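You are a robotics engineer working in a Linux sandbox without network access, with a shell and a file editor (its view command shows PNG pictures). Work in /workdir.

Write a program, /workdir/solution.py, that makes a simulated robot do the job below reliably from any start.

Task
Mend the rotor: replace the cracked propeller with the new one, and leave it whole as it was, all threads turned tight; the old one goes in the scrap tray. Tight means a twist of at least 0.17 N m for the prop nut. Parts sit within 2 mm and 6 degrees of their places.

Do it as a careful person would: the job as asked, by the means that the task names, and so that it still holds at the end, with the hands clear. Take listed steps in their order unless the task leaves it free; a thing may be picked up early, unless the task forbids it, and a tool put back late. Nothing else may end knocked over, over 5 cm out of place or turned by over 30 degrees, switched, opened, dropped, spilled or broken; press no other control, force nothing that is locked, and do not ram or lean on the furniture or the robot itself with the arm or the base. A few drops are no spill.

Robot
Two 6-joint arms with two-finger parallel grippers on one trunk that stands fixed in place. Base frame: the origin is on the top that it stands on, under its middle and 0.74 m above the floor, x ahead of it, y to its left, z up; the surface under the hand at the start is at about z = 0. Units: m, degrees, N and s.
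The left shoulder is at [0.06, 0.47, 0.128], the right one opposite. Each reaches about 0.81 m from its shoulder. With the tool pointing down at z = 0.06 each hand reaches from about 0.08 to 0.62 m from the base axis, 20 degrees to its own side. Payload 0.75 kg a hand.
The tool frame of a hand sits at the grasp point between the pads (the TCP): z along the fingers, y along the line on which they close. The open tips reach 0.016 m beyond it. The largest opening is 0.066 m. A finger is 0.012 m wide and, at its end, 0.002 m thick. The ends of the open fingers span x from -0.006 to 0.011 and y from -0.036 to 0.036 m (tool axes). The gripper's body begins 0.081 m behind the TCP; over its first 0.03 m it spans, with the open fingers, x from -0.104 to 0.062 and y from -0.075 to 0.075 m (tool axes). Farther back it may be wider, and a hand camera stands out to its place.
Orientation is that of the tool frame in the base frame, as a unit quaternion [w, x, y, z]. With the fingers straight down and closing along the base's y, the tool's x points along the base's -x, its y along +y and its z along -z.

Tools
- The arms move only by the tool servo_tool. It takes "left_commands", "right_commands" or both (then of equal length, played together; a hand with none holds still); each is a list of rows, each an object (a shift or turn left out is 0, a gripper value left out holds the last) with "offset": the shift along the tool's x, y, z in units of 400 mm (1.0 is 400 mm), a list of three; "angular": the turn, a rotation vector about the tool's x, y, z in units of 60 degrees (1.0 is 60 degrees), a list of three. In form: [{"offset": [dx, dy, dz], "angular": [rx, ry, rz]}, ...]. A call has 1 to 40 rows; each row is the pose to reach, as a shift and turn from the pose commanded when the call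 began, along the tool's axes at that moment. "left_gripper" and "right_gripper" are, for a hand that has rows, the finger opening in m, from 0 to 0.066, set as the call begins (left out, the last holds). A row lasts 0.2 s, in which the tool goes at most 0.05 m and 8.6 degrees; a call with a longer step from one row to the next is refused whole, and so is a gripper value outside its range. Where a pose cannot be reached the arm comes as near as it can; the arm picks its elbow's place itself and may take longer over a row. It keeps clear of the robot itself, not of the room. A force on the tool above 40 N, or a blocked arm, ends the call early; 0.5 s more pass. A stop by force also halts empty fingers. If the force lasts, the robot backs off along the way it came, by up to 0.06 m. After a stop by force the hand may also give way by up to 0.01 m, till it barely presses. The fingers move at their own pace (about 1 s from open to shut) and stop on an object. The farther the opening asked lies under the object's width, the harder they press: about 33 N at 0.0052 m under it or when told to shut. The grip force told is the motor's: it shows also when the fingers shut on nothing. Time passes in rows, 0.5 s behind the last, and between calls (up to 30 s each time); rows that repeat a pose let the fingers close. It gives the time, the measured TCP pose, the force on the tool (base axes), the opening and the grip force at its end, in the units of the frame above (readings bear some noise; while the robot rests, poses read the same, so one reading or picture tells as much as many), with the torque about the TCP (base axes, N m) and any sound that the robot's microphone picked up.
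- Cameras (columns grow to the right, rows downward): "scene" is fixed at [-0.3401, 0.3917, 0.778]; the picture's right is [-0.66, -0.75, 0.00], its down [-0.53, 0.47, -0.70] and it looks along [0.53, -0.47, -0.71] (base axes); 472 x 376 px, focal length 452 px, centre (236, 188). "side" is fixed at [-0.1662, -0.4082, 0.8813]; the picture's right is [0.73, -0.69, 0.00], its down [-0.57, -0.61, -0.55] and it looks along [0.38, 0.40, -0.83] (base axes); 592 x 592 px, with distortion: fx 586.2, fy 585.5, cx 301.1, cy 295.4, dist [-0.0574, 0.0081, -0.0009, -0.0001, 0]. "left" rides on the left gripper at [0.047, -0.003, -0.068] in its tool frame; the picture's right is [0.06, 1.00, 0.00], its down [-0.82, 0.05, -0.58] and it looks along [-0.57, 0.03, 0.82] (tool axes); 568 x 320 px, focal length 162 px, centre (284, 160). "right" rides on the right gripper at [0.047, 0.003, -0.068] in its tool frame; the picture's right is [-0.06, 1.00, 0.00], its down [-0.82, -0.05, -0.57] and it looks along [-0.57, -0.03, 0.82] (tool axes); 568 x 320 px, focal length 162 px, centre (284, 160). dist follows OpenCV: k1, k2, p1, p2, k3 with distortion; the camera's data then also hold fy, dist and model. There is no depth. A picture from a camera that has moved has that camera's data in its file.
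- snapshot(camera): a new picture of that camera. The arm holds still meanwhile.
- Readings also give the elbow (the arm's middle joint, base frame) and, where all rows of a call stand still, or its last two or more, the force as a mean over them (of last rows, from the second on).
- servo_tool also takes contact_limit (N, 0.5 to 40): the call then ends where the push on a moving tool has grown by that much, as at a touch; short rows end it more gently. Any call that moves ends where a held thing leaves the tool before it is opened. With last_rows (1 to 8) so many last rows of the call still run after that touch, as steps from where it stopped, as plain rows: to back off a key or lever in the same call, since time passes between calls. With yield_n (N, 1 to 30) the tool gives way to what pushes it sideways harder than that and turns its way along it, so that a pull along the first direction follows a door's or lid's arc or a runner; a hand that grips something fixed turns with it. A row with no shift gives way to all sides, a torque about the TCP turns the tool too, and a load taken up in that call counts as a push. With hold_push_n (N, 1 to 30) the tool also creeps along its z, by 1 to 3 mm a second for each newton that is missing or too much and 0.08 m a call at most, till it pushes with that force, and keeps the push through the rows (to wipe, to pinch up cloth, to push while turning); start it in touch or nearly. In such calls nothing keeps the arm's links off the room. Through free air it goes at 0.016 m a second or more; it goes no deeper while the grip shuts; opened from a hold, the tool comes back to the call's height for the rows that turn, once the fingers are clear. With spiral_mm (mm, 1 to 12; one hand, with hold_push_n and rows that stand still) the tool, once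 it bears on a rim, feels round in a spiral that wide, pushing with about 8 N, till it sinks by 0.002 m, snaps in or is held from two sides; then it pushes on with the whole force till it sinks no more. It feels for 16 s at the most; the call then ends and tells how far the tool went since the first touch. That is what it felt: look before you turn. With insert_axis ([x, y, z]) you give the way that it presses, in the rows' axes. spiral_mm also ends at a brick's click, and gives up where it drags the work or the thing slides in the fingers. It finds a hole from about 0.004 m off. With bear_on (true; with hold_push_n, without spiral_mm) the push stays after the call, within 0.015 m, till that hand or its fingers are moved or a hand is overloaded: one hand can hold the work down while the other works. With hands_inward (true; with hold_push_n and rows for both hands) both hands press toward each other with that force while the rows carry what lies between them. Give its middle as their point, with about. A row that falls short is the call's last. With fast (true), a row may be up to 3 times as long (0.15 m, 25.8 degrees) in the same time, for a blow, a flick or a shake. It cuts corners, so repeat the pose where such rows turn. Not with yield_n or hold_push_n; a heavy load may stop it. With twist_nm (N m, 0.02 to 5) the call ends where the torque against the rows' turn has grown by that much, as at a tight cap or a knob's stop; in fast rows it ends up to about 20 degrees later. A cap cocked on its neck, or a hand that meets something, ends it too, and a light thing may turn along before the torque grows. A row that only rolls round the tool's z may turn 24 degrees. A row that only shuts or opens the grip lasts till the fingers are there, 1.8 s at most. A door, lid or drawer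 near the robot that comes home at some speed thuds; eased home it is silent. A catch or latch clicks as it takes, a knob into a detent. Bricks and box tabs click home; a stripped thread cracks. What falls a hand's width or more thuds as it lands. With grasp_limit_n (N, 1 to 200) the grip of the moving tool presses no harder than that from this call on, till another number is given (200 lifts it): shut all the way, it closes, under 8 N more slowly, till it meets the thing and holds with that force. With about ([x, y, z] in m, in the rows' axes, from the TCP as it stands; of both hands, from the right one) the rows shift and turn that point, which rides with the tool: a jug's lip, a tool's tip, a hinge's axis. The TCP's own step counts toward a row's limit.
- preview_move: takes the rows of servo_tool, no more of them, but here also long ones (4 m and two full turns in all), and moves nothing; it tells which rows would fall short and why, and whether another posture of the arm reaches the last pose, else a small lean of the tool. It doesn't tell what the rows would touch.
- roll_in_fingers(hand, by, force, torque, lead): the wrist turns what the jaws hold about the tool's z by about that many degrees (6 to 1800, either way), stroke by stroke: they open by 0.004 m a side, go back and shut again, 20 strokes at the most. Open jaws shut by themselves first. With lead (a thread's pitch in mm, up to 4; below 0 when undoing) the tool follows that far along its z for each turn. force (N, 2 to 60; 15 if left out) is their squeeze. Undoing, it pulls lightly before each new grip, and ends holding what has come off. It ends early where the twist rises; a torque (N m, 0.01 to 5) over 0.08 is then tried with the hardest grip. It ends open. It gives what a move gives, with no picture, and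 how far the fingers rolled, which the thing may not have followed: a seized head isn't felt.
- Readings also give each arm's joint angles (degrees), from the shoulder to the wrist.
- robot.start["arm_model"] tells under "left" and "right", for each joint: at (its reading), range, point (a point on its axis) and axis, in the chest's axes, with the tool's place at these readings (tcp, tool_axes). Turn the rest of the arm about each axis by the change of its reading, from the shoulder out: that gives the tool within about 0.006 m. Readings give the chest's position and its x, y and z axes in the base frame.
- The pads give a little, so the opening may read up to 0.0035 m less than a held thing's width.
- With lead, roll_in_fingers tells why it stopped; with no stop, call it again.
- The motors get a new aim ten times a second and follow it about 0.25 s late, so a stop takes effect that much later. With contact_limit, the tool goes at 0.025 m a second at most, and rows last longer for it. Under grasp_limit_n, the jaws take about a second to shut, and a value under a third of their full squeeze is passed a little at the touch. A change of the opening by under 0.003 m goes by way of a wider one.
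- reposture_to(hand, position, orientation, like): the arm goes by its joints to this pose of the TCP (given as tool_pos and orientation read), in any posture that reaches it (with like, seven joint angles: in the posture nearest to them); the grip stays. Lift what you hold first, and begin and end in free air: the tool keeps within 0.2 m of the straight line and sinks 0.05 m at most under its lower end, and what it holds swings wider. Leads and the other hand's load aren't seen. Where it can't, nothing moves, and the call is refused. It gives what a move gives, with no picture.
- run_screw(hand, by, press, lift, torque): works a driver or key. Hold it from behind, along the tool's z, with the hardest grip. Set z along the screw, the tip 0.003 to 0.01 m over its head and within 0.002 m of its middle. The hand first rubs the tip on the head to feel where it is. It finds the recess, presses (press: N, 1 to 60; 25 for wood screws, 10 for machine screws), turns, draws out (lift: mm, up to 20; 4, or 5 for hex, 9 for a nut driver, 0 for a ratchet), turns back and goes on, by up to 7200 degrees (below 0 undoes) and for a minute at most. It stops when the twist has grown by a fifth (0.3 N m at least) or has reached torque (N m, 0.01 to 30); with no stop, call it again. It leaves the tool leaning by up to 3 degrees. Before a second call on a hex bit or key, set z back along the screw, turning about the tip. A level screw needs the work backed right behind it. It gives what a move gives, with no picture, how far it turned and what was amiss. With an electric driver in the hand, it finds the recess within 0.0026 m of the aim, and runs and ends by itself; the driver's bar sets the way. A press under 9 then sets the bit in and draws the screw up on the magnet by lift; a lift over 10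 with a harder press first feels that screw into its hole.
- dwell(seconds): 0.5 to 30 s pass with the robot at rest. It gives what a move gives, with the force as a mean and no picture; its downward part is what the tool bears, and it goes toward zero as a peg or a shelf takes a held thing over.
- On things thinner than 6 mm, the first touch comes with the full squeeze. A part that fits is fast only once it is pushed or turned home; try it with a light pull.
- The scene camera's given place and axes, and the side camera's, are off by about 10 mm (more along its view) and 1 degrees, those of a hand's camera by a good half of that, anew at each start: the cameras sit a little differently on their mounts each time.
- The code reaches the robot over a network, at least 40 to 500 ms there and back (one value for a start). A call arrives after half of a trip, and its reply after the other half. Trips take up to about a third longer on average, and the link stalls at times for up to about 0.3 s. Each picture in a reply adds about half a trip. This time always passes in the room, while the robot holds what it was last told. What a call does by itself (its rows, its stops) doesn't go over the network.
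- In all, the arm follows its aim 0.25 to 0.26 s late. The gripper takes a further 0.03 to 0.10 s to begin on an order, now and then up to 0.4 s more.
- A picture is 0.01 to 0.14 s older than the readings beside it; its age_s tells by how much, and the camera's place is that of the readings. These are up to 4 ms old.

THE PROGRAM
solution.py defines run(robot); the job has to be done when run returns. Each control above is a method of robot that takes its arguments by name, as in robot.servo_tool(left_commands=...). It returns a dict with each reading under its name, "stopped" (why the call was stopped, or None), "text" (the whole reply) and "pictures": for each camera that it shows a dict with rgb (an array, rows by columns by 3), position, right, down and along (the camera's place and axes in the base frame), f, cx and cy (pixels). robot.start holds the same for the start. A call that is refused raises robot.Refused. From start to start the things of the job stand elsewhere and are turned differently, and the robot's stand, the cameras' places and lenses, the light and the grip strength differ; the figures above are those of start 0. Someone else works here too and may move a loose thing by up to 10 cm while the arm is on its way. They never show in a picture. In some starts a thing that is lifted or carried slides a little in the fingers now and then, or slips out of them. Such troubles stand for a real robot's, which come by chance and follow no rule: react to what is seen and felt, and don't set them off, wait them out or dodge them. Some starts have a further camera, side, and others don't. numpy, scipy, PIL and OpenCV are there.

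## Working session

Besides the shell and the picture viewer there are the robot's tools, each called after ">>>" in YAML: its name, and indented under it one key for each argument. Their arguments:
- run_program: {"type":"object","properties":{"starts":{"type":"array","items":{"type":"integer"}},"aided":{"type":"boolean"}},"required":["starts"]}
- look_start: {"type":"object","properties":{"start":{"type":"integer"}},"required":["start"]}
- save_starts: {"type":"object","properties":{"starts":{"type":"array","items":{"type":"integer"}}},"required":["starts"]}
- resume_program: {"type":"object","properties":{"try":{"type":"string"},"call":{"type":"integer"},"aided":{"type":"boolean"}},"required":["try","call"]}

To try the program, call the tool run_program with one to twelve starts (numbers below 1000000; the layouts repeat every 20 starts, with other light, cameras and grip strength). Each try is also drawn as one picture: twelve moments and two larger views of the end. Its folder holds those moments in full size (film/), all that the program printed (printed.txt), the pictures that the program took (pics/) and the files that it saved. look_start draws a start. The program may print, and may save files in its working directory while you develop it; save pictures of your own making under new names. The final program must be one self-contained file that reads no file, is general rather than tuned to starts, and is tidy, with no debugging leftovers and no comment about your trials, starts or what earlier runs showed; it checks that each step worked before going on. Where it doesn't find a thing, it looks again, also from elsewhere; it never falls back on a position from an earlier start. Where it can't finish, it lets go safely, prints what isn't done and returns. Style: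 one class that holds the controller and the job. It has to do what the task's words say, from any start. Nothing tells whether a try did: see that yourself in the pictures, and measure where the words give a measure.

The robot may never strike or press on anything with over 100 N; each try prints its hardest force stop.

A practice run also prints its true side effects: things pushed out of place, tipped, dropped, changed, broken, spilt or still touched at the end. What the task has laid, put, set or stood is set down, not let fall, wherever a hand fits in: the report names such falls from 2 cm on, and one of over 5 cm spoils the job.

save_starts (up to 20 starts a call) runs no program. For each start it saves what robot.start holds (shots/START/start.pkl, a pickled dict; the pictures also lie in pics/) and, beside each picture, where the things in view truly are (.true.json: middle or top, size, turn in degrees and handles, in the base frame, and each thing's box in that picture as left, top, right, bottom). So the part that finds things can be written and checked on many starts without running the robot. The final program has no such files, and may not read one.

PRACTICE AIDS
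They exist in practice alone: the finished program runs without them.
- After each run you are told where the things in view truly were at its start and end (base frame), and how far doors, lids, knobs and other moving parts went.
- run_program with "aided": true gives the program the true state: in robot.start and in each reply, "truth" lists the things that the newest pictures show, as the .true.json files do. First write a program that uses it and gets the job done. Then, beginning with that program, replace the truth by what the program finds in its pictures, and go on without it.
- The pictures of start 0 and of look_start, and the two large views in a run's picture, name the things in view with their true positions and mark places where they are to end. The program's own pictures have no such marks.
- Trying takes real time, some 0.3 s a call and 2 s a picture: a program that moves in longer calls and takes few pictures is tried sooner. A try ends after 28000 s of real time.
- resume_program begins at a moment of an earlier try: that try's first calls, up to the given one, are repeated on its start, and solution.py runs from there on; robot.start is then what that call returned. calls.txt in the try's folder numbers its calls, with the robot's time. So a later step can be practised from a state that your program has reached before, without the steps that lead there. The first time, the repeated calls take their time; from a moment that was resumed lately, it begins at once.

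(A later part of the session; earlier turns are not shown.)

>>> run_program:
  starts: [0,1,3,6,8,9,15,16]
  aided: true

```text
start 0: the program ran to its end; ended at 192 s after 176 calls; force stops 0; side effects: none; picture: runs/008_start0/film.png
truly, at the start (base frame, m): new propeller middle [0.142, -0.246, 0.007], turned -161.0 degrees; prop washer middle [0.2, 0.01, 0.13], turned -90.0 degrees; prop nut middle [0.2, 0.01, 0.144], turned -90.0 degrees; cracked propeller middle [0.2, 0.01, 0.119], turned -90.0 degrees; scrap tray top [0.255, 0.26, 0.004], turned -90.0 degrees; leaflet middle [0.494, -0.093, 0.133], turned -84.0 degrees; scrap tray middle [0.255, 0.26, 0.014], turned -90.0 degrees; peg board middle [0.23, -0.23, 0.008], turned -90.0 degrees
truly, at the end (base frame, m): new propeller middle [0.142, -0.246, 0.007], turned -161.0 degrees; prop washer middle [0.2, 0.01, 0.13], turned -90.0 degrees; prop nut middle [0.2, 0.01, 0.144], turned -90.0 degrees; cracked propeller middle [0.2, 0.01, 0.119], turned -90.0 degrees; scrap tray top [0.255, 0.26, 0.004], turned -90.0 degrees; scrap tray middle [0.255, 0.26, 0.014], turned -90.0 degrees; peg board middle [0.23, -0.23, 0.008], turned -90.0 degrees; leaflet middle [0.494, -0.093, 0.133], turned -84.0 degrees
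settle right [0.2   0.01  0.204] 0.9/12.3/0.7 1.3/4.3/0.3 0.1/-4.2/0.2 0.9/-2.4/0.1 0.7/0.5/0.1 0.9/1.1/0.1 0.5/1.0/0.3 0.3/0.7/0.3
settle right [0.2   0.01  0.164] 2.4/5.3/0.5 0.9/-4.3/1.1 0.5/-5.7/0.5 0.4/-4.4/0.4 0.7/-2.6/0.4 0.9/1.0/0.3 1.1/1.3/0.2 0.7/1.7/0.3 0.1/1.8/0.3
settle right [0.2   0.01  0.164] 1.1/13.8/0.6 0.4/1.6/0.6 0.9/-1.2/0.2 0.8/-2.1/0.2 0.8/-2.3/0.3 1.6/-2.5/0.6 1.2/-1.0/0.5 0.4/1.5/0.2 0.6/1.6/0.2
settle right [0.2   0.01  0.164] 1.1/5.7/0.7 0.6/2.3/0.3 1.0/1.1/0.2 0.8/-1.3/0.3 0.8/-1.4/0.3 0.9/-1.3/0.4 0.3/-1.1/0.3 0.2/-0.8/0.3
settle right [0.2   0.01  0.179] 2.1/6.2/0.2 0.4/5.1/0.3 0.4/0.1/0.3
settle right [0.2   0.01  0.164] 1.2/9.0/0.3 1.0/1.1/0.3 0.4/-2.4/0.4 0.3/-2.6/0.4 1.0/-2.1/0.4 1.1/-1.1/0.4 1.1/-0.7/0.3 0.9/0.3/0.3 0.4/0.4/0.3
settle right [0.2   0.01  0.164] 0.8/4.6/0.5 0.5/4.6/0.3 1.0/-0.1/0.4 0.1/-2.3/0.4 0.1/-2.9/0.3 0.4/-2.8/0.4 1.1/-1.1/0.6 1.3/2.4/0.6 0.0/2.6/0.5
settle right [0.2   0.01  0.164] 0.9/4.2/0.5 0.6/4.3/0.5 1.6/4.3/0.5 0.4/-2.4/0.3 0.8/-2.8/0.0 1.1/-2.8/0.3 1.7/-1.6/0.5 0.4/2.8/0.2 0.2/3.1/0.2
settle left [0.2   0.01  0.204] 2.4/10.3/0.7 0.7/2.1/0.5 2.4/0.0/0.2 2.2/-3.5/0.1 1.4/-4.5/0.2 1.3/-5.2/1.0 1.9/-3.4/1.1 0.5/0.5/0.3 1.9/0.5/0.1
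settle left [0.2   0.01  0.164] 1.2/6.0/0.6 0.6/-6.0/0.7 0.8/-5.8/1.1 0.8/-3.9/0.7 0.4/-1.5/0.3 0.5/0.1/0.3 0.6/0.5/0.1 0.8/1.0/0.1 0.8/1.3/0.3
settle left [0.2   0.01  0.164] 0.9/13.7/0.4 0.2/-0.6/0.2
settle left [0.2   0.01  0.164] 1.7/6.8/0.6 1.4/5.0/0.5 0.7/1.7/0.4 0.6/1.4/0.4 1.1/0.7/0.1 1.0/0.6/0.1 0.7/0.6/0.2 0.7/0.4/0.2 0.2/-0.4/0.2
settle left [0.2   0.01  0.179] 1.4/2.2/0.6 1.2/3.1/0.6 1.3/3.2/0.4 0.7/-1.6/0.2 0.7/-1.9/0.1 0.7/-1.7/0.4 0.2/2.0/0.2 0.4/2.3/0.1 1.3/2.3/0.3
settle left [0.2   0.01  0.164] 0.1/8.4/0.4 0.6/1.8/0.2 0.4/-0.7/0.3
settle left [0.2   0.01  0.164] 1.3/1.3/1.0 0.7/3.7/0.6 1.2/4.0/0.3 2.1/-0.4/0.3 0.6/-5.3/0.4 1.4/-2.4/0.6 0.2/3.7/0.3 1.0/3.9/0.2 0.7/-2.0/0.2
settle left [0.2   0.01  0.164] 2.3/2.2/0.8 1.4/4.3/0.5 2.1/4.6/0.5 1.3/-0.7/0.3 1.2/-1.0/0.3 1.2/-1.1/0.3 0.5/-0.9/0.3 0.2/-0.9/0.2

start 1: the program ran to its end; ended at 178 s after 177 calls; force stops 0; side effects: none; picture: runs/008_start1/film.png
truly, at the start (base frame, m): new propeller middle [0.215, -0.311, 0.012], turned -57.0 degrees; prop washer middle [0.25, 0.01, 0.13], turned -90.0 degrees; prop nut middle [0.25, 0.01, 0.144], turned -90.0 degrees; cracked propeller middle [0.25, 0.01, 0.119], turned -90.0 degrees; scrap tray top [0.305, 0.26, 0.004], turned -90.0 degrees; leaflet middle [0.516, -0.077, 0.133], turned -93.0 degrees; peg board middle [0.254, -0.269, 0.008], turned -65.0 degrees; scrap tray middle [0.305, 0.26, 0.014], turned -90.0 degrees
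truly, at the end (base frame, m): new propeller middle [0.215, -0.311, 0.012], turned -57.0 degrees; prop washer middle [0.25, 0.01, 0.13], turned -90.0 degrees; prop nut middle [0.25, 0.01, 0.144], turned -90.0 degrees; cracked propeller middle [0.25, 0.01, 0.119], turned -90.0 degrees; scrap tray top [0.305, 0.26, 0.004], turned -90.0 degrees; peg board middle [0.254, -0.269, 0.008], turned -65.0 degrees; scrap tray middle [0.305, 0.26, 0.014], turned -90.0 degrees; leaflet middle [0.516, -0.077, 0.133], turned -93.0 degrees
settle right [0.25  0.01  0.204] 1.0/11.8/0.4 0.9/-5.4/0.5 0.4/-1.3/0.5 1.5/-0.9/0.3 1.2/-2.5/0.4 0.5/-4.4/0.6 0.5/-4.2/0.7 0.6/-3.7/0.7 0.4/1.8/0.2
settle right [0.25  0.01  0.164] 2.7/0.4/1.4 0.7/-7.4/1.1 0.4/-1.9/0.3 0.3/-1.0/0.2
settle right [0.25  0.01  0.164] 0.8/11.1/0.5 0.3/-1.3/0.3 0.4/-2.1/0.4 2.1/-2.0/0.5 1.4/-1.8/0.4 1.1/-1.8/0.3 1.0/2.6/0.2 1.7/1.6/0.3 0.8/-5.1/0.4
settle right [0.25  0.01  0.164] 1.0/5.1/0.7 0.6/5.3/0.2 0.5/0.6/0.2 0.4/0.3/0.2
settle right [0.25  0.01  0.179] 0.4/10.8/0.2 0.6/2.2/0.2 0.8/-2.1/0.1 0.2/-3.6/0.3 1.0/-3.6/0.5 1.3/2.4/0.4 0.3/4.2/0.1 1.2/1.3/0.3 0.3/-3.8/0.3
settle right [0.25  0.01  0.164] 0.9/6.0/0.5 1.1/0.6/0.6 0.9/-2.0/0.6 0.8/-2.5/0.6 0.3/-2.2/0.6 1.0/-2.2/0.6 1.5/-2.5/0.5 0.8/-1.5/0.5 0.9/0.7/0.4
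settle right [0.25  0.01  0.164] 1.4/8.3/0.7 0.9/-3.3/0.5 0.5/-4.6/0.6 0.9/-0.5/0.8 0.7/0.4/0.7 1.9/0.8/0.7 1.8/0.9/0.6 1.5/-1.3/0.4 0.4/-2.7/0.6
settle right [0.25  0.01  0.164] 1.6/5.0/0.5 0.9/5.2/0.4 1.3/3.5/0.4 1.1/-0.8/0.3 0.4/-3.5/0.5 0.4/-4.3/0.4 1.2/-4.3/0.7 1.3/-0.4/0.7 1.2/-0.3/0.7
settle left [0.25  0.01  0.204] 2.3/9.8/0.4 1.5/3.2/0.5 0.7/-0.7/0.3 0.5/-1.4/0.3 0.8/-1.9/0.4 1.0/-1.6/0.4 0.6/-0.9/0.2 0.4/-0.2/0.1
settle left [0.25  0.01  0.164] 0.4/1.2/0.9 1.1/-1.4/0.7 0.8/-4.8/0.4 0.1/-4.1/0.4 0.1/-2.0/0.4 0.8/-0.8/0.4 0.7/1.1/0.3 0.4/1.6/0.2 0.5/1.9/0.3
settle left [0.25  0.01  0.164] 0.1/10.1/0.6 0.6/4.7/0.5 0.2/-1.1/0.3 1.5/-2.9/0.4 0.4/0.6/0.3
settle left [0.25  0.01  0.164] 0.6/7.1/0.6 1.3/2.6/0.2 1.4/1.7/0.3 0.8/-1.8/0.4 0.3/-3.5/0.3 0.3/-3.5/0.3 1.8/-3.3/0.8 0.6/-2.9/0.4 0.6/-2.6/0.4
settle left [0.25  0.01  0.179] 2.6/4.2/0.6 0.9/5.7/0.2 2.2/2.4/0.7 1.0/-4.1/0.3 0.9/-4.4/0.4 1.5/0.0/0.5 0.1/5.2/0.1 1.9/5.3/0.5 1.7/-3.5/0.4
settle left [0.25  0.01  0.164] 0.5/7.3/0.3 0.4/2.5/0.3 0.2/-0.5/0.4
settle left [0.25  0.01  0.164] 0.9/4.9/0.8 1.2/4.0/0.3 1.6/0.5/0.3 0.5/-4.4/0.5 1.7/-4.3/0.7 0.7/1.9/0.4 0.6/2.3/0.4 1.7/0.9/0.4 1.4/-0.2/0.3
settle left [0.25  0.01  0.164] 2.4/1.3/0.8 0.5/6.1/0.4 1.4/6.2/0.4 1.2/0.8/0.2 1.1/-0.4/0.1 0.6/-2.4/0.1 0.6/-2.6/0.1 0.6/-3.0/0.3 1.6/-2.4/0.6

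start 3: the program ran to its end; ended at 234 s after 176 calls; force stops 0; side effects: none; picture: runs/008_start3/film.png
truly, at the start (base frame, m): new propeller middle [0.229, -0.357, 0.013], turned 68.0 degrees; prop washer middle [0.2, 0.01, 0.13], turned -90.0 degrees; prop nut middle [0.2, 0.01, 0.144], turned -90.0 degrees; cracked propeller middle [0.2, 0.01, 0.119], turned -90.0 degrees; scrap tray top [0.255, 0.26, 0.004], turned -90.0 degrees; scrap tray middle [0.255, 0.26, 0.014], turned -90.0 degrees; leaflet middle [0.534, -0.101, 0.133], turned -90.0 degrees; peg board middle [0.173, -0.288, 0.008], turned -82.0 degrees
truly, at the end (base frame, m): new propeller middle [0.229, -0.357, 0.013], turned 68.0 degrees; prop washer middle [0.2, 0.01, 0.13], turned -90.0 degrees; prop nut middle [0.2, 0.01, 0.144], turned -90.0 degrees; cracked propeller middle [0.2, 0.01, 0.119], turned -90.0 degrees; scrap tray top [0.255, 0.26, 0.004], turned -90.0 degrees; scrap tray middle [0.255, 0.26, 0.014], turned -90.0 degrees; peg board middle [0.173, -0.288, 0.008], turned -82.0 degrees; leaflet middle [0.534, -0.101, 0.133], turned -90.0 degrees
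settle right [0.2   0.01  0.204] 2.8/8.3/0.6 0.8/3.0/0.2 2.0/0.8/0.4 1.0/-4.9/0.4 0.8/-2.7/0.7 0.4/0.0/0.3
settle right [0.2   0.01  0.164] 1.0/-3.9/1.3 0.6/-4.1/0.9 0.3/-1.7/0.3 0.1/-1.5/0.2 0.3/-0.8/0.2
settle right [0.2   0.01  0.164] 1.0/10.1/0.7 0.2/3.1/0.2 0.4/-2.6/0.2 0.5/-3.0/0.4 0.7/-1.3/0.4 0.6/-1.0/0.3 0.9/1.7/0.3 1.3/-0.5/0.4 1.1/-0.9/0.3
settle right [0.2   0.01  0.164] 0.8/7.4/0.3 0.9/5.2/0.2 0.7/0.1/0.2 0.4/-1.5/0.2 0.4/-1.7/0.2 0.1/-1.6/0.3 0.3/-1.1/0.4 0.3/-0.2/0.3
settle right [0.2   0.01  0.179] 1.3/6.2/0.3 0.7/4.5/0.5 0.6/0.7/0.3 0.4/-1.0/0.3 0.3/-1.2/0.3 0.3/-1.2/0.2 0.4/0.2/0.0
settle right [0.2   0.01  0.164] 1.3/10.0/0.6 0.7/-3.8/0.4 0.6/-4.3/0.4 1.0/-2.4/0.6 0.7/-0.5/0.5 0.8/-0.2/0.4 0.6/2.1/0.3 0.9/2.2/0.3 1.5/0.6/0.2
settle right [0.2   0.01  0.164] 0.7/2.7/0.6 0.6/2.9/0.5 1.8/2.3/0.3 0.9/-2.7/0.3 0.4/-4.2/0.3 1.8/-4.0/0.7 0.4/5.8/0.4 1.4/5.2/0.4 0.4/-4.1/0.3
settle right [0.2   0.01  0.164] 0.8/5.8/0.4 0.5/5.9/0.2 0.7/1.9/0.1 0.9/0.8/0.1 0.8/-1.9/0.2 0.8/-2.2/0.2 0.8/-2.3/0.3 0.8/-2.2/0.4 1.5/-2.2/0.6
settle left [0.2   0.01  0.204] 2.1/11.1/0.8 0.5/5.4/0.5 0.9/-2.2/0.1 1.1/-2.1/0.1 0.4/-1.0/0.2
settle left [0.2   0.01  0.164] 0.7/4.3/0.7 1.1/-0.6/0.6 0.7/-2.6/0.6 0.2/-5.4/0.5 0.7/-4.9/0.7 1.0/-1.9/0.2 0.8/0.0/0.2 0.6/1.2/0.4 0.5/1.8/0.4
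settle left [0.2   0.01  0.164] 0.4/10.9/0.7 0.6/-0.5/0.3 0.7/-1.0/0.3 0.4/-1.5/0.3 0.4/-1.5/0.3 0.6/2.2/0.3 0.6/2.3/0.3 0.8/2.1/0.2 0.4/0.7/0.1
settle left [0.2   0.01  0.164] 0.9/7.8/0.6 0.3/5.4/0.3 0.9/1.6/0.4 0.5/-0.4/0.4 0.1/-2.9/0.2 0.7/-3.6/0.3 1.4/-1.5/0.5 1.2/-1.0/0.4 0.7/0.0/0.2
settle left [0.2   0.01  0.179] 1.4/5.6/0.5 0.7/3.4/0.4 0.5/-1.8/0.3 0.5/-2.0/0.3 0.3/0.1/0.4
settle left [0.2   0.01  0.164] 0.7/9.5/0.4 0.5/-0.8/0.3 0.3/-1.4/0.3 0.5/-1.4/0.3 0.4/-0.1/0.3
settle left [0.2   0.01  0.164] 0.7/7.6/0.3 1.1/2.2/0.3 0.3/-1.6/0.4 0.2/-1.8/0.4 1.2/-2.0/0.2 1.0/-1.6/0.4 0.4/1.8/0.3 0.4/2.3/0.3 0.6/-0.9/0.3
settle left [0.2   0.01  0.164] 1.9/5.0/0.7 1.8/5.3/0.5 2.0/4.1/0.5 1.5/0.9/0.3 0.0/-3.3/0.2 0.4/-3.4/0.2 0.8/-3.2/0.4 0.9/-0.9/0.4 1.0/-0.4/0.3

start 6: the program ran to its end; ended at 164 s after 179 calls; force stops 0; side effects: none; picture: runs/008_start6/film.png
truly, at the start (base frame, m): new propeller middle [0.228, -0.335, 0.013], turned 33.0 degrees; prop washer middle [0.25, 0.01, 0.13], turned -90.0 degrees; prop nut middle [0.25, 0.01, 0.144], turned -90.0 degrees; cracked propeller middle [0.25, 0.01, 0.119], turned -90.0 degrees; scrap tray top [0.305, 0.26, 0.004], turned -90.0 degrees; scrap tray middle [0.305, 0.26, 0.014], turned -90.0 degrees; peg board middle [0.169, -0.296, 0.008], turned -66.0 degrees; leaflet middle [0.586, -0.087, 0.133], turned -91.0 degrees
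truly, at the end (base frame, m): new propeller middle [0.228, -0.335, 0.013], turned 33.0 degrees; prop washer middle [0.25, 0.01, 0.13], turned -90.0 degrees; prop nut middle [0.25, 0.01, 0.144], turned -90.0 degrees; cracked propeller middle [0.25, 0.01, 0.119], turned -90.0 degrees; scrap tray top [0.305, 0.26, 0.004], turned -90.0 degrees; scrap tray middle [0.305, 0.26, 0.014], turned -90.0 degrees; peg board middle [0.169, -0.296, 0.008], turned -66.0 degrees; leaflet middle [0.586, -0.087, 0.133], turned -91.0 degrees
settle right [0.25  0.01  0.204] 1.9/10.0/0.5 1.2/5.3/0.5 1.6/-7.2/0.6 0.4/-8.4/0.9 0.4/-2.3/0.7 0.2/-0.2/0.5
settle right [0.25  0.01  0.164] 2.3/-6.6/1.7 1.6/-2.1/0.6 0.3/-1.0/0.6
settle right [0.25  0.01  0.164] 0.5/8.8/0.8 1.5/1.8/0.4 0.4/-6.4/0.5 1.5/-2.2/0.7 0.6/-0.9/0.5 0.9/1.6/0.2 1.9/1.5/0.5 0.9/-4.1/0.4 0.7/-4.2/0.5
settle right [0.25  0.01  0.164] 1.4/4.3/0.8 0.4/4.2/0.5 0.8/-0.7/0.2 0.7/-2.0/0.2 0.6/-1.9/0.5 0.2/-1.7/0.3 0.1/-1.6/0.3 0.5/-1.3/0.4 0.9/1.3/0.3
settle right [0.25  0.01  0.179] 0.4/7.5/0.4 0.9/2.8/0.4 0.8/-2.3/0.4 0.7/-2.5/0.4 2.2/-2.7/0.9 1.0/3.4/0.4 0.2/3.7/0.2 1.4/1.9/0.4 1.1/-3.9/0.2
settle right [0.25  0.01  0.164] 1.3/7.2/0.5 0.6/1.6/0.4 0.3/-0.5/0.4
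settle right [0.25  0.01  0.164] 1.0/2.4/0.9 0.5/2.4/0.7 1.4/0.2/0.2 0.5/-5.0/0.5 0.9/-2.9/0.8 0.5/4.7/0.4 2.6/1.4/0.4 0.2/-7.1/0.6 1.9/-5.9/1.1
settle right [0.25  0.01  0.164] 2.4/4.1/1.1 1.4/4.5/0.3 1.7/0.5/0.3 0.9/-1.8/0.4 0.4/-3.8/0.5 1.0/-3.9/0.8 1.2/-1.9/0.7 0.5/0.9/0.3 0.5/2.1/0.1
settle left [0.25  0.01  0.204] 1.9/9.7/0.6 0.8/5.1/0.6 0.8/0.0/0.3 0.9/-2.8/0.3 0.6/-2.7/0.6 1.3/-2.1/0.7 1.0/0.0/0.5 1.8/-0.9/0.2 0.8/-4.2/0.4
settle left [0.25  0.01  0.164] 1.9/3.9/1.0 0.7/-7.3/0.9 0.6/-5.6/0.7 0.5/-1.2/0.5 1.6/1.0/0.2 1.2/1.7/0.2 0.6/0.5/0.3 0.4/0.7/0.3
settle left [0.25  0.01  0.164] 0.3/11.8/0.5 1.0/0.6/0.4 0.9/-0.9/0.2 1.1/-1.0/0.3 0.7/-0.6/0.3 0.5/-0.5/0.1 0.6/-0.5/0.2 0.6/-0.6/0.2 0.3/-0.6/0.2
settle left [0.25  0.01  0.164] 0.6/5.4/0.6 0.8/5.2/0.2 1.1/-0.6/0.2 0.8/-1.6/0.3 0.7/-2.9/0.4 0.6/-3.3/0.4 0.6/-3.3/0.4 0.9/-3.1/0.6 0.7/-2.7/0.4
settle left [0.25  0.01  0.179] 0.9/8.2/0.4 0.8/5.6/0.6 1.1/-0.4/0.2 0.1/-3.1/0.1 0.8/-1.8/0.3 1.1/0.3/0.1 0.6/1.4/0.0 0.4/1.4/0.0 0.6/1.4/0.2
settle left [0.25  0.01  0.164] 0.4/6.7/0.6 0.6/1.1/0.5 0.6/-0.2/0.3 0.4/-1.6/0.2 0.4/-1.6/0.2 0.6/-1.6/0.5 1.0/-1.4/0.5 0.4/2.9/0.3 1.1/1.8/0.2
settle left [0.25  0.01  0.164] 0.6/3.5/0.4 0.7/2.6/0.1 0.4/-1.6/0.3 0.3/-1.6/0.3 0.5/0.7/0.3 0.4/0.9/0.2
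settle left [0.25  0.01  0.164] 0.4/4.2/0.3 0.4/4.2/0.2 0.5/3.0/0.3 0.7/-0.9/0.3 0.8/-1.6/0.4 0.8/-1.5/0.2 0.7/-1.0/0.3 0.6/-0.8/0.3 0.6/0.5/0.3

start 8: the program ran to its end; ended at 211 s after 182 calls; force stops 0; side effects: none; picture: runs/008_start8/film.png
truly, at the start (base frame, m): new propeller middle [0.228, -0.301, 0.012], turned 91.0 degrees; prop washer middle [0.25, 0.01, 0.13], turned -90.0 degrees; prop nut middle [0.25, 0.01, 0.144], turned -90.0 degrees; cracked propeller middle [0.25, 0.01, 0.119], turned -90.0 degrees; scrap tray top [0.305, 0.26, 0.004], turned -90.0 degrees; leaflet middle [0.511, -0.127, 0.133], turned -101.0 degrees; peg board middle [0.231, -0.214, 0.008], turned -84.0 degrees; scrap tray middle [0.305, 0.26, 0.014], turned -90.0 degrees
truly, at the end (base frame, m): new propeller middle [0.228, -0.301, 0.012], turned 91.0 degrees; prop washer middle [0.25, 0.01, 0.13], turned -90.0 degrees; prop nut middle [0.25, 0.01, 0.144], turned -90.0 degrees; cracked propeller middle [0.25, 0.01, 0.119], turned -90.0 degrees; scrap tray top [0.305, 0.26, 0.004], turned -90.0 degrees; scrap tray middle [0.305, 0.26, 0.014], turned -90.0 degrees; peg board middle [0.231, -0.214, 0.008], turned -84.0 degrees; leaflet middle [0.511, -0.127, 0.133], turned -101.0 degrees
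settle right [0.25  0.01  0.204] 2.5/11.8/0.7 0.7/4.4/0.3 1.5/-4.0/0.1 1.3/-4.0/0.3 1.7/-0.8/0.7 0.7/0.0/0.4 1.6/-0.7/0.1 1.4/-1.8/0.1 0.8/-4.7/0.5
settle right [0.25  0.01  0.164] 2.2/-5.9/1.7 1.5/-2.8/0.9 1.0/-0.4/0.3 0.8/-0.5/0.2 1.8/2.8/0.4 1.7/3.3/0.5 0.8/3.6/0.4 0.3/1.9/0.5 0.9/2.5/0.3
settle right [0.25  0.01  0.164] 1.6/10.8/0.5 0.7/5.8/0.6 0.6/-2.8/0.3 0.5/-2.3/0.4 0.4/-2.4/0.3 0.4/-1.7/0.5 0.8/-1.1/0.5 0.8/-1.0/0.6 1.4/-1.1/0.2
settle right [0.25  0.01  0.164] 0.6/8.2/0.6 0.1/1.4/0.4 0.5/-5.3/0.4 0.3/-3.7/0.4 0.4/-3.4/0.3 0.5/-2.6/0.3 0.2/-1.1/0.2 0.3/-0.7/0.2
settle right [0.25  0.01  0.179] 0.5/12.3/0.7 0.8/0.4/0.4 0.9/-0.8/0.2 0.4/-3.2/0.3 0.8/-0.3/0.3 0.7/-0.1/0.3 0.6/3.5/0.1 1.0/-0.5/0.1 0.5/-3.4/0.3
settle right [0.25  0.01  0.164] 0.6/5.8/0.7 1.1/-1.7/0.6 1.1/-2.1/0.6 0.6/-4.0/0.7 0.5/-3.8/0.6 1.3/-2.6/1.1 0.7/0.8/0.7 0.2/1.1/0.6 0.8/1.2/0.3
settle right [0.25  0.01  0.164] 1.1/7.8/0.8 1.3/-2.0/0.3 1.2/-2.0/0.3 0.8/-2.2/0.4 0.5/-2.5/0.6 1.6/-5.1/1.0 0.9/2.1/0.7 0.4/2.9/0.5 1.0/2.4/0.2
settle right [0.25  0.01  0.164] 1.2/5.6/0.4 1.2/4.8/0.3 0.2/1.1/0.4 0.2/-0.2/0.4
settle left [0.25  0.01  0.204] 2.3/11.9/0.6 1.3/1.8/0.6 0.5/-1.4/0.3 0.9/-1.4/0.3 2.6/-1.0/0.5 0.7/1.8/0.2 0.6/1.8/0.2 1.0/-2.2/0.3 0.8/-6.5/0.3
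settle left [0.25  0.01  0.164] 1.7/2.5/0.8 1.1/-6.4/1.1 1.1/-3.7/0.4 0.4/-2.9/0.4 1.5/1.0/0.4 0.3/1.1/0.2 0.4/1.4/0.3 1.4/1.7/0.3 1.4/1.9/0.3
settle left [0.25  0.01  0.164] 0.8/10.7/0.7 0.5/1.0/0.4 1.1/0.2/0.3 1.1/-1.1/0.4 0.2/-1.1/0.3 0.1/-1.0/0.3
settle left [0.25  0.01  0.164] 0.7/7.6/0.5 1.3/5.7/0.4 0.6/-1.8/0.2 0.3/-2.3/0.2 0.3/-2.3/0.2 1.0/-1.7/0.4 0.9/-1.6/0.3 0.8/-0.9/0.2 1.9/0.0/0.4
settle left [0.25  0.01  0.179] 1.8/4.6/0.5 1.3/5.4/0.4 1.6/2.6/0.6 0.9/-2.4/0.4 1.6/-3.2/0.3 0.6/0.5/0.4 1.1/2.6/0.2 0.6/2.7/0.3 0.5/-1.4/0.2
settle left [0.25  0.01  0.164] 0.6/10.4/0.7 0.4/-0.5/0.4
settle left [0.25  0.01  0.164] 0.9/4.1/0.9 2.0/4.2/0.3 0.0/-1.8/0.3 0.4/-3.6/0.5 1.6/-2.5/0.8 1.2/-0.6/0.6 0.8/2.3/0.3 1.9/2.4/0.4 0.6/-3.3/0.3
settle left [0.25  0.01  0.164] 1.1/2.4/0.6 1.4/4.0/0.5 0.4/4.1/0.4 1.0/2.1/0.2 1.1/-0.7/0.2 1.1/-0.9/0.2 0.2/-2.4/0.2 0.1/-2.4/0.2 0.6/-2.4/0.3

start 9: the program ran to its end; ended at 208 s after 184 calls; force stops 0; side effects: none; picture: runs/008_start9/film.png
truly, at the start (base frame, m): new propeller middle [0.177, -0.235, 0.013], turned 177.0 degrees; prop washer middle [0.2, 0.01, 0.13], turned -90.0 degrees; prop nut middle [0.2, 0.01, 0.144], turned -90.0 degrees; cracked propeller middle [0.2, 0.01, 0.119], turned -90.0 degrees; scrap tray top [0.255, 0.26, 0.004], turned -90.0 degrees; leaflet middle [0.487, -0.137, 0.133], turned -89.0 degrees; scrap tray middle [0.255, 0.26, 0.014], turned -90.0 degrees; peg board middle [0.154, -0.162, 0.008], turned -72.0 degrees
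truly, at the end (base frame, m): new propeller middle [0.177, -0.235, 0.013], turned 177.0 degrees; prop washer middle [0.2, 0.01, 0.13], turned -90.0 degrees; prop nut middle [0.2, 0.01, 0.144], turned -90.0 degrees; cracked propeller middle [0.2, 0.01, 0.119], turned -90.0 degrees; scrap tray top [0.255, 0.26, 0.004], turned -90.0 degrees; scrap tray middle [0.255, 0.26, 0.014], turned -90.0 degrees; peg board middle [0.154, -0.162, 0.008], turned -72.0 degrees; leaflet middle [0.487, -0.137, 0.133], turned -89.0 degrees
settle right [0.2   0.01  0.204] 2.3/11.5/0.5 1.7/1.9/0.5 1.1/-3.1/0.2 0.5/-3.2/0.5 0.8/-3.6/0.6 1.3/-1.2/0.8 0.9/-1.2/0.1 0.7/-1.1/0.1 0.7/-0.9/0.1
settle right [0.2   0.01  0.164] 1.5/2.1/1.0 1.2/-3.9/1.1 0.7/-3.9/0.3 0.6/-3.8/0.4 1.1/-1.6/0.4 1.3/-0.5/0.3 0.9/0.2/0.3 0.7/0.7/0.0 0.6/1.4/0.1
settle right [0.2   0.01  0.164] 0.8/12.0/0.6 0.7/-0.6/0.3 0.8/-2.5/0.3 1.3/-2.6/0.5 1.2/0.5/0.4 0.4/1.7/0.1 0.4/1.9/0.2 1.1/2.0/0.3 1.9/0.4/0.4
settle right [0.2   0.01  0.164] 0.7/6.7/0.5 1.0/6.5/0.3 0.5/-1.1/0.3 1.0/-1.3/0.2 0.1/-1.3/0.2 0.1/-1.1/0.2 0.5/-0.9/0.4 0.4/-0.8/0.4
settle right [0.2   0.01  0.179] 1.6/5.8/0.5 1.0/7.6/0.4 2.4/3.7/0.7 0.4/-5.0/0.3 0.2/-5.3/0.3 1.6/-2.7/0.7 0.3/4.4/0.3 1.1/5.0/0.4 2.0/-0.3/0.5
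settle right [0.2   0.01  0.164] 0.3/8.9/0.7 1.3/3.3/0.3 0.3/-3.3/0.5 0.2/-4.4/0.5 0.3/-4.4/0.5 1.9/-3.6/0.8 1.1/-0.2/0.7 0.4/2.4/0.3 0.7/2.4/0.2
settle right [0.2   0.01  0.164] 1.1/5.3/0.8 1.4/3.8/0.5 0.4/-2.2/0.5 0.7/-2.8/0.3 1.2/-2.3/0.6 1.6/-0.6/0.6 0.7/1.0/0.4 0.4/1.6/0.4 1.4/1.9/0.2
settle right [0.2   0.01  0.164] 0.1/6.9/0.4 0.7/5.6/0.3 0.2/0.2/0.3
settle left [0.2   0.01  0.204] 1.7/10.8/0.5 1.2/3.5/0.5 0.7/-4.9/0.1 1.1/-4.0/0.5 0.6/0.8/0.3 0.7/1.0/0.3 0.3/1.2/0.2 2.2/1.5/0.7 2.2/-1.4/0.7
settle left [0.2   0.01  0.164] 1.6/5.2/0.4 1.0/0.6/0.5 0.7/-3.4/0.3 0.6/-3.4/0.3 0.2/-3.4/0.4 0.3/-3.2/0.3 0.4/-3.0/0.3 1.1/-2.5/0.7 1.7/-0.7/0.5
settle left [0.2   0.01  0.164] 1.3/9.6/0.9 0.8/-0.1/0.5 0.9/-2.2/0.3 0.9/-2.3/0.4 2.0/-1.9/0.5 0.8/3.4/0.2 1.4/3.0/0.4 1.1/-1.0/0.3 0.6/-2.1/0.3
settle left [0.2   0.01  0.164] 0.9/6.8/0.7 2.1/5.5/0.7 0.3/-0.1/0.4
settle left [0.2   0.01  0.179] 0.6/6.2/0.3 1.1/6.8/0.3 1.0/-1.7/0.1 0.5/-4.1/0.3 1.6/-4.2/0.6 0.6/3.0/0.3 0.5/3.0/0.3 1.9/1.6/0.4 1.0/-3.6/0.2
settle left [0.2   0.01  0.164] 0.7/9.2/0.5 0.6/-1.0/0.4 0.6/-1.4/0.4 0.4/-1.6/0.4 0.3/-1.6/0.3 0.3/-1.5/0.3 0.1/-1.7/0.3 0.8/-1.2/0.4 0.2/0.2/0.4
settle left [0.2   0.01  0.164] 0.9/5.4/0.6 1.2/4.5/0.2 0.4/-2.3/0.3 0.2/-2.8/0.3 1.3/-2.6/0.7 0.5/1.9/0.4 1.1/2.0/0.2 0.7/-1.1/0.1 0.2/-1.8/0.1
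settle left [0.2   0.01  0.164] 1.5/4.0/1.0 1.0/4.3/0.6 1.0/4.4/0.4 1.0/-2.1/0.4 0.9/-2.3/0.4 0.6/-2.1/0.3 0.7/-1.7/0.3 0.4/-0.7/0.4

start 15: the program ran to its end; ended at 199 s after 179 calls; force stops 0; side effects: none; picture: runs/008_start15/film.png
truly, at the start (base frame, m): new propeller middle [0.221, -0.252, 0.013], turned 136.0 degrees; prop washer middle [0.15, 0.01, 0.13], turned -90.0 degrees; prop nut middle [0.15, 0.01, 0.144], turned -90.0 degrees; cracked propeller middle [0.15, 0.01, 0.119], turned -90.0 degrees; scrap tray top [0.205, 0.26, 0.004], turned -90.0 degrees; leaflet middle [0.471, -0.135, 0.133], turned -87.0 degrees; peg board middle [0.201, -0.186, 0.008], turned -95.0 degrees; scrap tray middle [0.205, 0.26, 0.014], turned -90.0 degrees
truly, at the end (base frame, m): new propeller middle [0.221, -0.252, 0.013], turned 136.0 degrees; prop washer middle [0.15, 0.01, 0.13], turned -90.0 degrees; prop nut middle [0.15, 0.01, 0.144], turned -90.0 degrees; cracked propeller middle [0.15, 0.01, 0.119], turned -90.0 degrees; scrap tray top [0.205, 0.26, 0.004], turned -90.0 degrees; scrap tray middle [0.205, 0.26, 0.014], turned -90.0 degrees; peg board middle [0.201, -0.186, 0.008], turned -95.0 degrees; leaflet middle [0.471, -0.135, 0.133], turned -87.0 degrees
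settle right [0.15  0.01  0.204] 2.2/9.5/0.6 2.3/3.4/0.1 1.6/0.4/0.2 1.0/-6.6/0.6 1.3/-4.1/0.8 0.1/-0.7/0.4
settle right [0.15  0.01  0.164] 3.0/7.2/0.3 1.3/-2.6/0.7 0.4/-6.0/0.8 1.1/-4.5/0.5 1.7/-3.6/0.7 1.1/-1.4/0.2 0.9/1.4/0.1 0.8/2.5/0.4 0.7/2.7/0.4
settle right [0.15  0.01  0.164] 0.4/13.7/0.7 0.2/0.1/0.3
settle right [0.15  0.01  0.164] 1.0/9.9/0.5 1.3/1.6/0.5 1.1/1.1/0.4 0.7/0.4/0.3 1.1/0.3/0.3 1.0/-1.3/0.3 1.2/-1.5/0.4 1.0/-1.7/0.4 0.9/-1.4/0.4
settle right [0.15  0.01  0.179] 1.5/5.4/0.4 0.9/6.2/0.3 1.7/2.5/0.4 0.5/-5.1/0.2 1.8/-4.9/0.7 0.6/1.1/0.2 0.6/2.0/0.3 0.3/2.0/0.3 1.7/1.3/0.5
settle right [0.15  0.01  0.164] 1.1/8.4/0.3 0.4/-3.4/0.4 0.9/-3.7/0.6 1.1/-1.3/0.7 1.2/-0.2/0.5 0.7/1.8/0.3 0.6/2.0/0.3 0.7/2.1/0.3 1.3/-1.0/0.3
settle right [0.15  0.01  0.164] 0.9/8.0/0.8 0.8/0.7/0.4 0.2/-0.4/0.3
settle right [0.15  0.01  0.164] 1.2/3.6/0.7 1.0/4.4/0.6 0.9/4.3/0.4 1.2/1.0/0.3 0.9/-1.5/0.2 1.4/-3.2/0.1 1.3/-2.9/0.3 1.1/-2.4/0.4 0.7/-0.7/0.5
settle left [0.15  0.01  0.204] 2.2/7.7/0.3 0.9/7.1/0.7 1.1/-1.2/0.3 0.5/-2.1/0.3 0.4/-2.3/0.3 1.0/-2.2/0.5 0.3/2.5/0.3 1.2/2.4/0.3 1.2/-1.3/0.2
settle left [0.15  0.01  0.164] 1.3/3.1/0.5 1.5/2.7/0.5 0.9/-0.8/0.2 0.7/-1.0/0.2 0.5/-1.1/0.2 0.3/-1.0/0.2
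settle left [0.15  0.01  0.164] 1.5/3.8/0.8 0.8/4.3/0.3 1.2/0.0/0.2 0.9/-2.0/0.2 0.4/-2.9/0.3 0.1/-2.9/0.3 1.9/-2.1/0.6 0.9/3.5/0.3 1.7/1.7/0.3
settle left [0.15  0.01  0.164] 1.0/3.5/0.6 0.1/2.7/0.5 0.7/2.3/0.3 0.6/1.3/0.3 0.7/-0.5/0.3 0.7/-0.9/0.3 0.7/-1.1/0.3 1.4/-0.9/0.2 0.8/-0.5/0.3
settle left [0.15  0.01  0.179] 1.9/1.4/0.5 1.2/2.5/0.5 0.1/2.7/0.2 0.9/2.6/0.3 1.8/0.4/0.3 1.1/-3.2/0.2 0.2/-3.3/0.2 1.3/-2.3/0.5 0.5/2.2/0.3
settle left [0.15  0.01  0.164] 0.7/7.1/0.5 0.2/2.8/0.3 0.8/2.3/0.3 0.5/-1.2/0.2 0.6/-1.5/0.2 0.6/-1.6/0.2 1.3/-1.1/0.4 0.6/0.3/0.3 0.5/1.8/0.2
settle left [0.15  0.01  0.164] 1.5/3.4/0.9 0.7/3.2/0.4 1.6/3.3/0.4 1.3/0.5/0.4 0.4/-1.5/0.3 0.1/-2.0/0.3 0.7/-2.1/0.1 1.1/-2.1/0.3 1.3/0.2/0.4
settle left [0.15  0.01  0.164] 0.9/3.3/0.6 0.5/4.5/0.5 1.1/4.6/0.4 0.7/1.2/0.4 0.9/-1.8/0.4 0.8/-2.2/0.1 1.3/-2.2/0.4 1.5/-1.7/0.4 0.7/-0.4/0.1

start 16: the program ran to its end; ended at 161 s after 165 calls; force stops 0; side effects: none; picture: runs/008_start16/film.png
truly, at the start (base frame, m): new propeller middle [0.245, -0.204, 0.01], turned 114.0 degrees; prop washer middle [0.15, 0.01, 0.13], turned -90.0 degrees; prop nut middle [0.15, 0.01, 0.144], turned -90.0 degrees; cracked propeller middle [0.15, 0.01, 0.119], turned -90.0 degrees; scrap tray top [0.205, 0.26, 0.004], turned -90.0 degrees; leaflet middle [0.462, -0.12, 0.133], turned -93.0 degrees; scrap tray middle [0.205, 0.26, 0.014], turned -90.0 degrees; peg board middle [0.18, -0.23, 0.008], turned -90.0 degrees
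truly, at the end (base frame, m): new propeller middle [0.245, -0.204, 0.01], turned 114.0 degrees; prop washer middle [0.15, 0.01, 0.13], turned -90.0 degrees; prop nut middle [0.15, 0.01, 0.144], turned -90.0 degrees; cracked propeller middle [0.15, 0.01, 0.119], turned -90.0 degrees; scrap tray top [0.205, 0.26, 0.004], turned -90.0 degrees; scrap tray middle [0.205, 0.26, 0.014], turned -90.0 degrees; peg board middle [0.18, -0.23, 0.008], turned -90.0 degrees; leaflet middle [0.462, -0.12, 0.133], turned -93.0 degrees
settle right [0.15  0.01  0.204] 3.5/11.8/0.8 0.4/0.0/0.6
settle right [0.15  0.01  0.164] 1.6/3.1/1.1 1.1/-5.4/0.9 0.6/-1.3/0.1 0.2/-1.1/0.1 0.2/-0.8/0.1
settle right [0.15  0.01  0.164] 1.6/6.8/0.5 1.6/5.1/0.6 0.5/-1.1/0.2 1.4/-2.4/0.0 0.9/-2.4/0.0 1.3/-2.4/0.3 0.7/3.5/0.1 0.8/2.9/0.2 0.6/0.1/0.1
settle right [0.15  0.01  0.164] 1.0/3.6/0.6 0.8/3.8/0.3 0.4/3.7/0.2 1.4/2.1/0.3 0.3/-1.6/0.1 0.4/-2.9/0.1 0.4/-2.8/0.1 0.6/0.5/0.3 0.6/0.7/0.2
settle right [0.15  0.01  0.179] 1.6/4.9/0.4 1.2/5.6/0.3 2.0/4.5/0.7 0.6/-4.8/0.3 0.6/-3.3/0.3 0.3/0.6/0.4
settle right [0.15  0.01  0.164] 0.3/7.2/0.7 0.5/3.5/0.1 0.8/-0.1/0.2 0.8/-0.4/0.2 0.9/-0.4/0.2 0.7/-0.4/0.2 0.2/0.6/0.2
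settle right [0.15  0.01  0.164] 0.2/5.5/0.4 0.4/2.2/0.4 0.5/0.6/0.4 0.5/0.6/0.4 0.4/0.5/0.3
settle right [0.15  0.01  0.164] 0.7/5.2/0.4 0.8/5.7/0.5 1.1/2.9/0.4 0.5/0.5/0.4 0.4/-1.0/0.3
settle left [0.15  0.01  0.204] 2.2/9.5/0.6 1.5/3.9/0.5 1.7/0.8/0.2 1.7/-2.4/0.4 1.6/-2.8/0.2 0.5/-1.6/0.2 0.4/0.5/0.2
settle left [0.15  0.01  0.164] 0.1/5.6/0.4 0.5/1.7/0.5 0.9/-2.2/0.2 0.9/-2.3/0.2 0.9/-2.2/0.2 0.8/-2.0/0.5 1.0/-1.4/0.4 0.6/-0.2/0.3 0.6/0.0/0.2
settle left [0.15  0.01  0.164] 0.7/7.8/0.8 1.5/1.2/0.4 0.5/-3.2/0.4 0.7/-3.0/0.4 0.9/-2.3/0.4 1.1/3.4/0.2 1.3/2.8/0.2 0.4/-3.2/0.3 0.5/-3.7/0.2
settle left [0.15  0.01  0.164] 0.8/5.6/0.6 0.6/5.0/0.5 0.7/-1.4/0.2 0.6/-1.6/0.2 0.5/-2.2/0.3 0.5/-2.2/0.3 0.6/-2.0/0.4 0.6/-0.7/0.4 0.8/-0.1/0.5
settle left [0.15  0.01  0.179] 1.4/2.6/0.9 0.4/4.7/0.7 1.6/3.5/0.3 0.1/-3.6/0.3 0.4/-5.2/0.4 0.7/-0.3/0.4 0.6/2.4/0.3 1.4/1.7/0.3 0.1/-2.3/0.4
settle left [0.15  0.01  0.164] 0.8/9.4/0.7 0.3/-0.8/0.5
settle left [0.15  0.01  0.164] 0.9/5.1/0.8 1.0/5.8/0.4 0.5/-1.5/0.4 0.0/-1.8/0.3 0.0/-1.9/0.3 0.1/-1.8/0.3 0.5/-1.2/0.4 1.0/0.3/0.3 0.8/0.8/0.4
settle left [0.15  0.01  0.164] 1.3/4.8/0.5 0.3/4.7/0.4 1.1/3.8/0.3 0.6/0.2/0.3 0.7/-1.0/0.2 0.7/-1.1/0.2 0.8/-1.2/0.6 0.7/-1.3/0.4 0.7/-1.0/0.2
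```

```bash
cd /workdir; cat runs/008_start0/printed.txt runs/008_start8/printed.txt | cut -c1-200
```

```text
settle right [0.2   0.01  0.204] 0.9/12.3/0.7 1.3/4.3/0.3 0.1/-4.2/0.2 0.9/-2.4/0.1 0.7/0.5/0.1 0.9/1.1/0.1 0.5/1.0/0.3 0.3/0.7/0.3
settle right [0.2   0.01  0.164] 2.4/5.3/0.5 0.9/-4.3/1.1 0.5/-5.7/0.5 0.4/-4.4/0.4 0.7/-2.6/0.4 0.9/1.0/0.3 1.1/1.3/0.2 0.7/1.7/0.3 0.1/1.8/0.3
settle right [0.2   0.01  0.164] 1.1/13.8/0.6 0.4/1.6/0.6 0.9/-1.2/0.2 0.8/-2.1/0.2 0.8/-2.3/0.3 1.6/-2.5/0.6 1.2/-1.0/0.5 0.4/1.5/0.2 0.6/1.6/0.2
settle right [0.2   0.01  0.164] 1.1/5.7/0.7 0.6/2.3/0.3 1.0/1.1/0.2 0.8/-1.3/0.3 0.8/-1.4/0.3 0.9/-1.3/0.4 0.3/-1.1/0.3 0.2/-0.8/0.3
settle right [0.2   0.01  0.179] 2.1/6.2/0.2 0.4/5.1/0.3 0.4/0.1/0.3
settle right [0.2   0.01  0.164] 1.2/9.0/0.3 1.0/1.1/0.3 0.4/-2.4/0.4 0.3/-2.6/0.4 1.0/-2.1/0.4 1.1/-1.1/0.4 1.1/-0.7/0.3 0.9/0.3/0.3 0.4/0.4/0.3
settle right [0.2   0.01  0.164] 0.8/4.6/0.5 0.5/4.6/0.3 1.0/-0.1/0.4 0.1/-2.3/0.4 0.1/-2.9/0.3 0.4/-2.8/0.4 1.1/-1.1/0.6 1.3/2.4/0.6 0.0/2.6/0.5
settle right [0.2   0.01  0.164] 0.9/4.2/0.5 0.6/4.3/0.5 1.6/4.3/0.5 0.4/-2.4/0.3 0.8/-2.8/0.0 1.1/-2.8/0.3 1.7/-1.6/0.5 0.4/2.8/0.2 0.2/3.1/0.2
settle left [0.2   0.01  0.204] 2.4/10.3/0.7 0.7/2.1/0.5 2.4/0.0/0.2 2.2/-3.5/0.1 1.4/-4.5/0.2 1.3/-5.2/1.0 1.9/-3.4/1.1 0.5/0.5/0.3 1.9/0.5/0.1
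settle left [0.2   0.01  0.164] 1.2/6.0/0.6 0.6/-6.0/0.7 0.8/-5.8/1.1 0.8/-3.9/0.7 0.4/-1.5/0.3 0.5/0.1/0.3 0.6/0.5/0.1 0.8/1.0/0.1 0.8/1.3/0.3
settle left [0.2   0.01  0.164] 0.9/13.7/0.4 0.2/-0.6/0.2
settle left [0.2   0.01  0.164] 1.7/6.8/0.6 1.4/5.0/0.5 0.7/1.7/0.4 0.6/1.4/0.4 1.1/0.7/0.1 1.0/0.6/0.1 0.7/0.6/0.2 0.7/0.4/0.2 0.2/-0.4/0.2
settle left [0.2   0.01  0.179] 1.4/2.2/0.6 1.2/3.1/0.6 1.3/3.2/0.4 0.7/-1.6/0.2 0.7/-1.9/0.1 0.7/-1.7/0.4 0.2/2.0/0.2 0.4/2.3/0.1 1.3/2.3/0.3
settle left [0.2   0.01  0.164] 0.1/8.4/0.4 0.6/1.8/0.2 0.4/-0.7/0.3
settle left [0.2   0.01  0.164] 1.3/1.3/1.0 0.7/3.7/0.6 1.2/4.0/0.3 2.1/-0.4/0.3 0.6/-5.3/0.4 1.4/-2.4/0.6 0.2/3.7/0.3 1.0/3.9/0.2 0.7/-2.0/0.2
settle left [0.2   0.01  0.164] 2.3/2.2/0.8 1.4/4.3/0.5 2.1/4.6/0.5 1.3/-0.7/0.3 1.2/-1.0/0.3 1.2/-1.1/0.3 0.5/-0.9/0.3 0.2/-0.9/0.2
settle right [0.25  0.01  0.204] 2.5/11.8/0.7 0.7/4.4/0.3 1.5/-4.0/0.1 1.3/-4.0/0.3 1.7/-0.8/0.7 0.7/0.0/0.4 1.6/-0.7/0.1 1.4/-1.8/0.1 0.8/-4.7/0.5
settle right [0.25  0.01  0.164] 2.2/-5.9/1.7 1.5/-2.8/0.9 1.0/-0.4/0.3 0.8/-0.5/0.2 1.8/2.8/0.4 1.7/3.3/0.5 0.8/3.6/0.4 0.3/1.9/0.5 0.9/2.5/0.3
settle right [0.25  0.01  0.164] 1.6/10.8/0.5 0.7/5.8/0.6 0.6/-2.8/0.3 0.5/-2.3/0.4 0.4/-2.4/0.3 0.4/-1.7/0.5 0.8/-1.1/0.5 0.8/-1.0/0.6 1.4/-1.1/0.2
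settle right [0.25  0.01  0.164] 0.6/8.2/0.6 0.1/1.4/0.4 0.5/-5.3/0.4 0.3/-3.7/0.4 0.4/-3.4/0.3 0.5/-2.6/0.3 0.2/-1.1/0.2 0.3/-0.7/0.2
settle right [0.25  0.01  0.179] 0.5/12.3/0.7 0.8/0.4/0.4 0.9/-0.8/0.2 0.4/-3.2/0.3 0.8/-0.3/0.3 0.7/-0.1/0.3 0.6/3.5/0.1 1.0/-0.5/0.1 0.5/-3.4/0.3
settle right [0.25  0.01  0.164] 0.6/5.8/0.7 1.1/-1.7/0.6 1.1/-2.1/0.6 0.6/-4.0/0.7 0.5/-3.8/0.6 1.3/-2.6/1.1 0.7/0.8/0.7 0.2/1.1/0.6 0.8/1.2/0.3
settle right [0.25  0.01  0.164] 1.1/7.8/0.8 1.3/-2.0/0.3 1.2/-2.0/0.3 0.8/-2.2/0.4 0.5/-2.5/0.6 1.6/-5.1/1.0 0.9/2.1/0.7 0.4/2.9/0.5 1.0/2.4/0.2
settle right [0.25  0.01  0.164] 1.2/5.6/0.4 1.2/4.8/0.3 0.2/1.1/0.4 0.2/-0.2/0.4
settle left [0.25  0.01  0.204] 2.3/11.9/0.6 1.3/1.8/0.6 0.5/-1.4/0.3 0.9/-1.4/0.3 2.6/-1.0/0.5 0.7/1.8/0.2 0.6/1.8/0.2 1.0/-2.2/0.3 0.8/-6.5/0.3
settle left [0.25  0.01  0.164] 1.7/2.5/0.8 1.1/-6.4/1.1 1.1/-3.7/0.4 0.4/-2.9/0.4 1.5/1.0/0.4 0.3/1.1/0.2 0.4/1.4/0.3 1.4/1.7/0.3 1.4/1.9/0.3
settle left [0.25  0.01  0.164] 0.8/10.7/0.7 0.5/1.0/0.4 1.1/0.2/0.3 1.1/-1.1/0.4 0.2/-1.1/0.3 0.1/-1.0/0.3
settle left [0.25  0.01  0.164] 0.7/7.6/0.5 1.3/5.7/0.4 0.6/-1.8/0.2 0.3/-2.3/0.2 0.3/-2.3/0.2 1.0/-1.7/0.4 0.9/-1.6/0.3 0.8/-0.9/0.2 1.9/0.0/0.4
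settle left [0.25  0.01  0.179] 1.8/4.6/0.5 1.3/5.4/0.4 1.6/2.6/0.6 0.9/-2.4/0.4 1.6/-3.2/0.3 0.6/0.5/0.4 1.1/2.6/0.2 0.6/2.7/0.3 0.5/-1.4/0.2
settle left [0.25  0.01  0.164] 0.6/10.4/0.7 0.4/-0.5/0.4
settle left [0.25  0.01  0.164] 0.9/4.1/0.9 2.0/4.2/0.3 0.0/-1.8/0.3 0.4/-3.6/0.5 1.6/-2.5/0.8 1.2/-0.6/0.6 0.8/2.3/0.3 1.9/2.4/0.4 0.6/-3.3/0.3
settle left [0.25  0.01  0.164] 1.1/2.4/0.6 1.4/4.0/0.5 0.4/4.1/0.4 1.0/2.1/0.2 1.1/-0.7/0.2 1.1/-0.9/0.2 0.2/-2.4/0.2 0.1/-2.4/0.2 0.6/-2.4/0.3
```

```bash
cd /workdir/runs/008_start3; python3 - <<'EOF'
from PIL import Image
import numpy as np
W=Image.new('RGB',(1800,1000))
for k,h in enumerate(['left','right']):
    for i,w in enumerate([66,40,12]):
        im=np.array(Image.open(f'{h}_cal{w}.png').convert('RGB')); im=(255*(im/255.)**0.5).astype(np.uint8)
        W.paste(Image.fromarray(im).crop((164,110,404,310)).resize((600,500),Image.BICUBIC),(i*600,k*500))
W.save('/workdir/pics/m.png')
EOF
```

```text
(no output)
```

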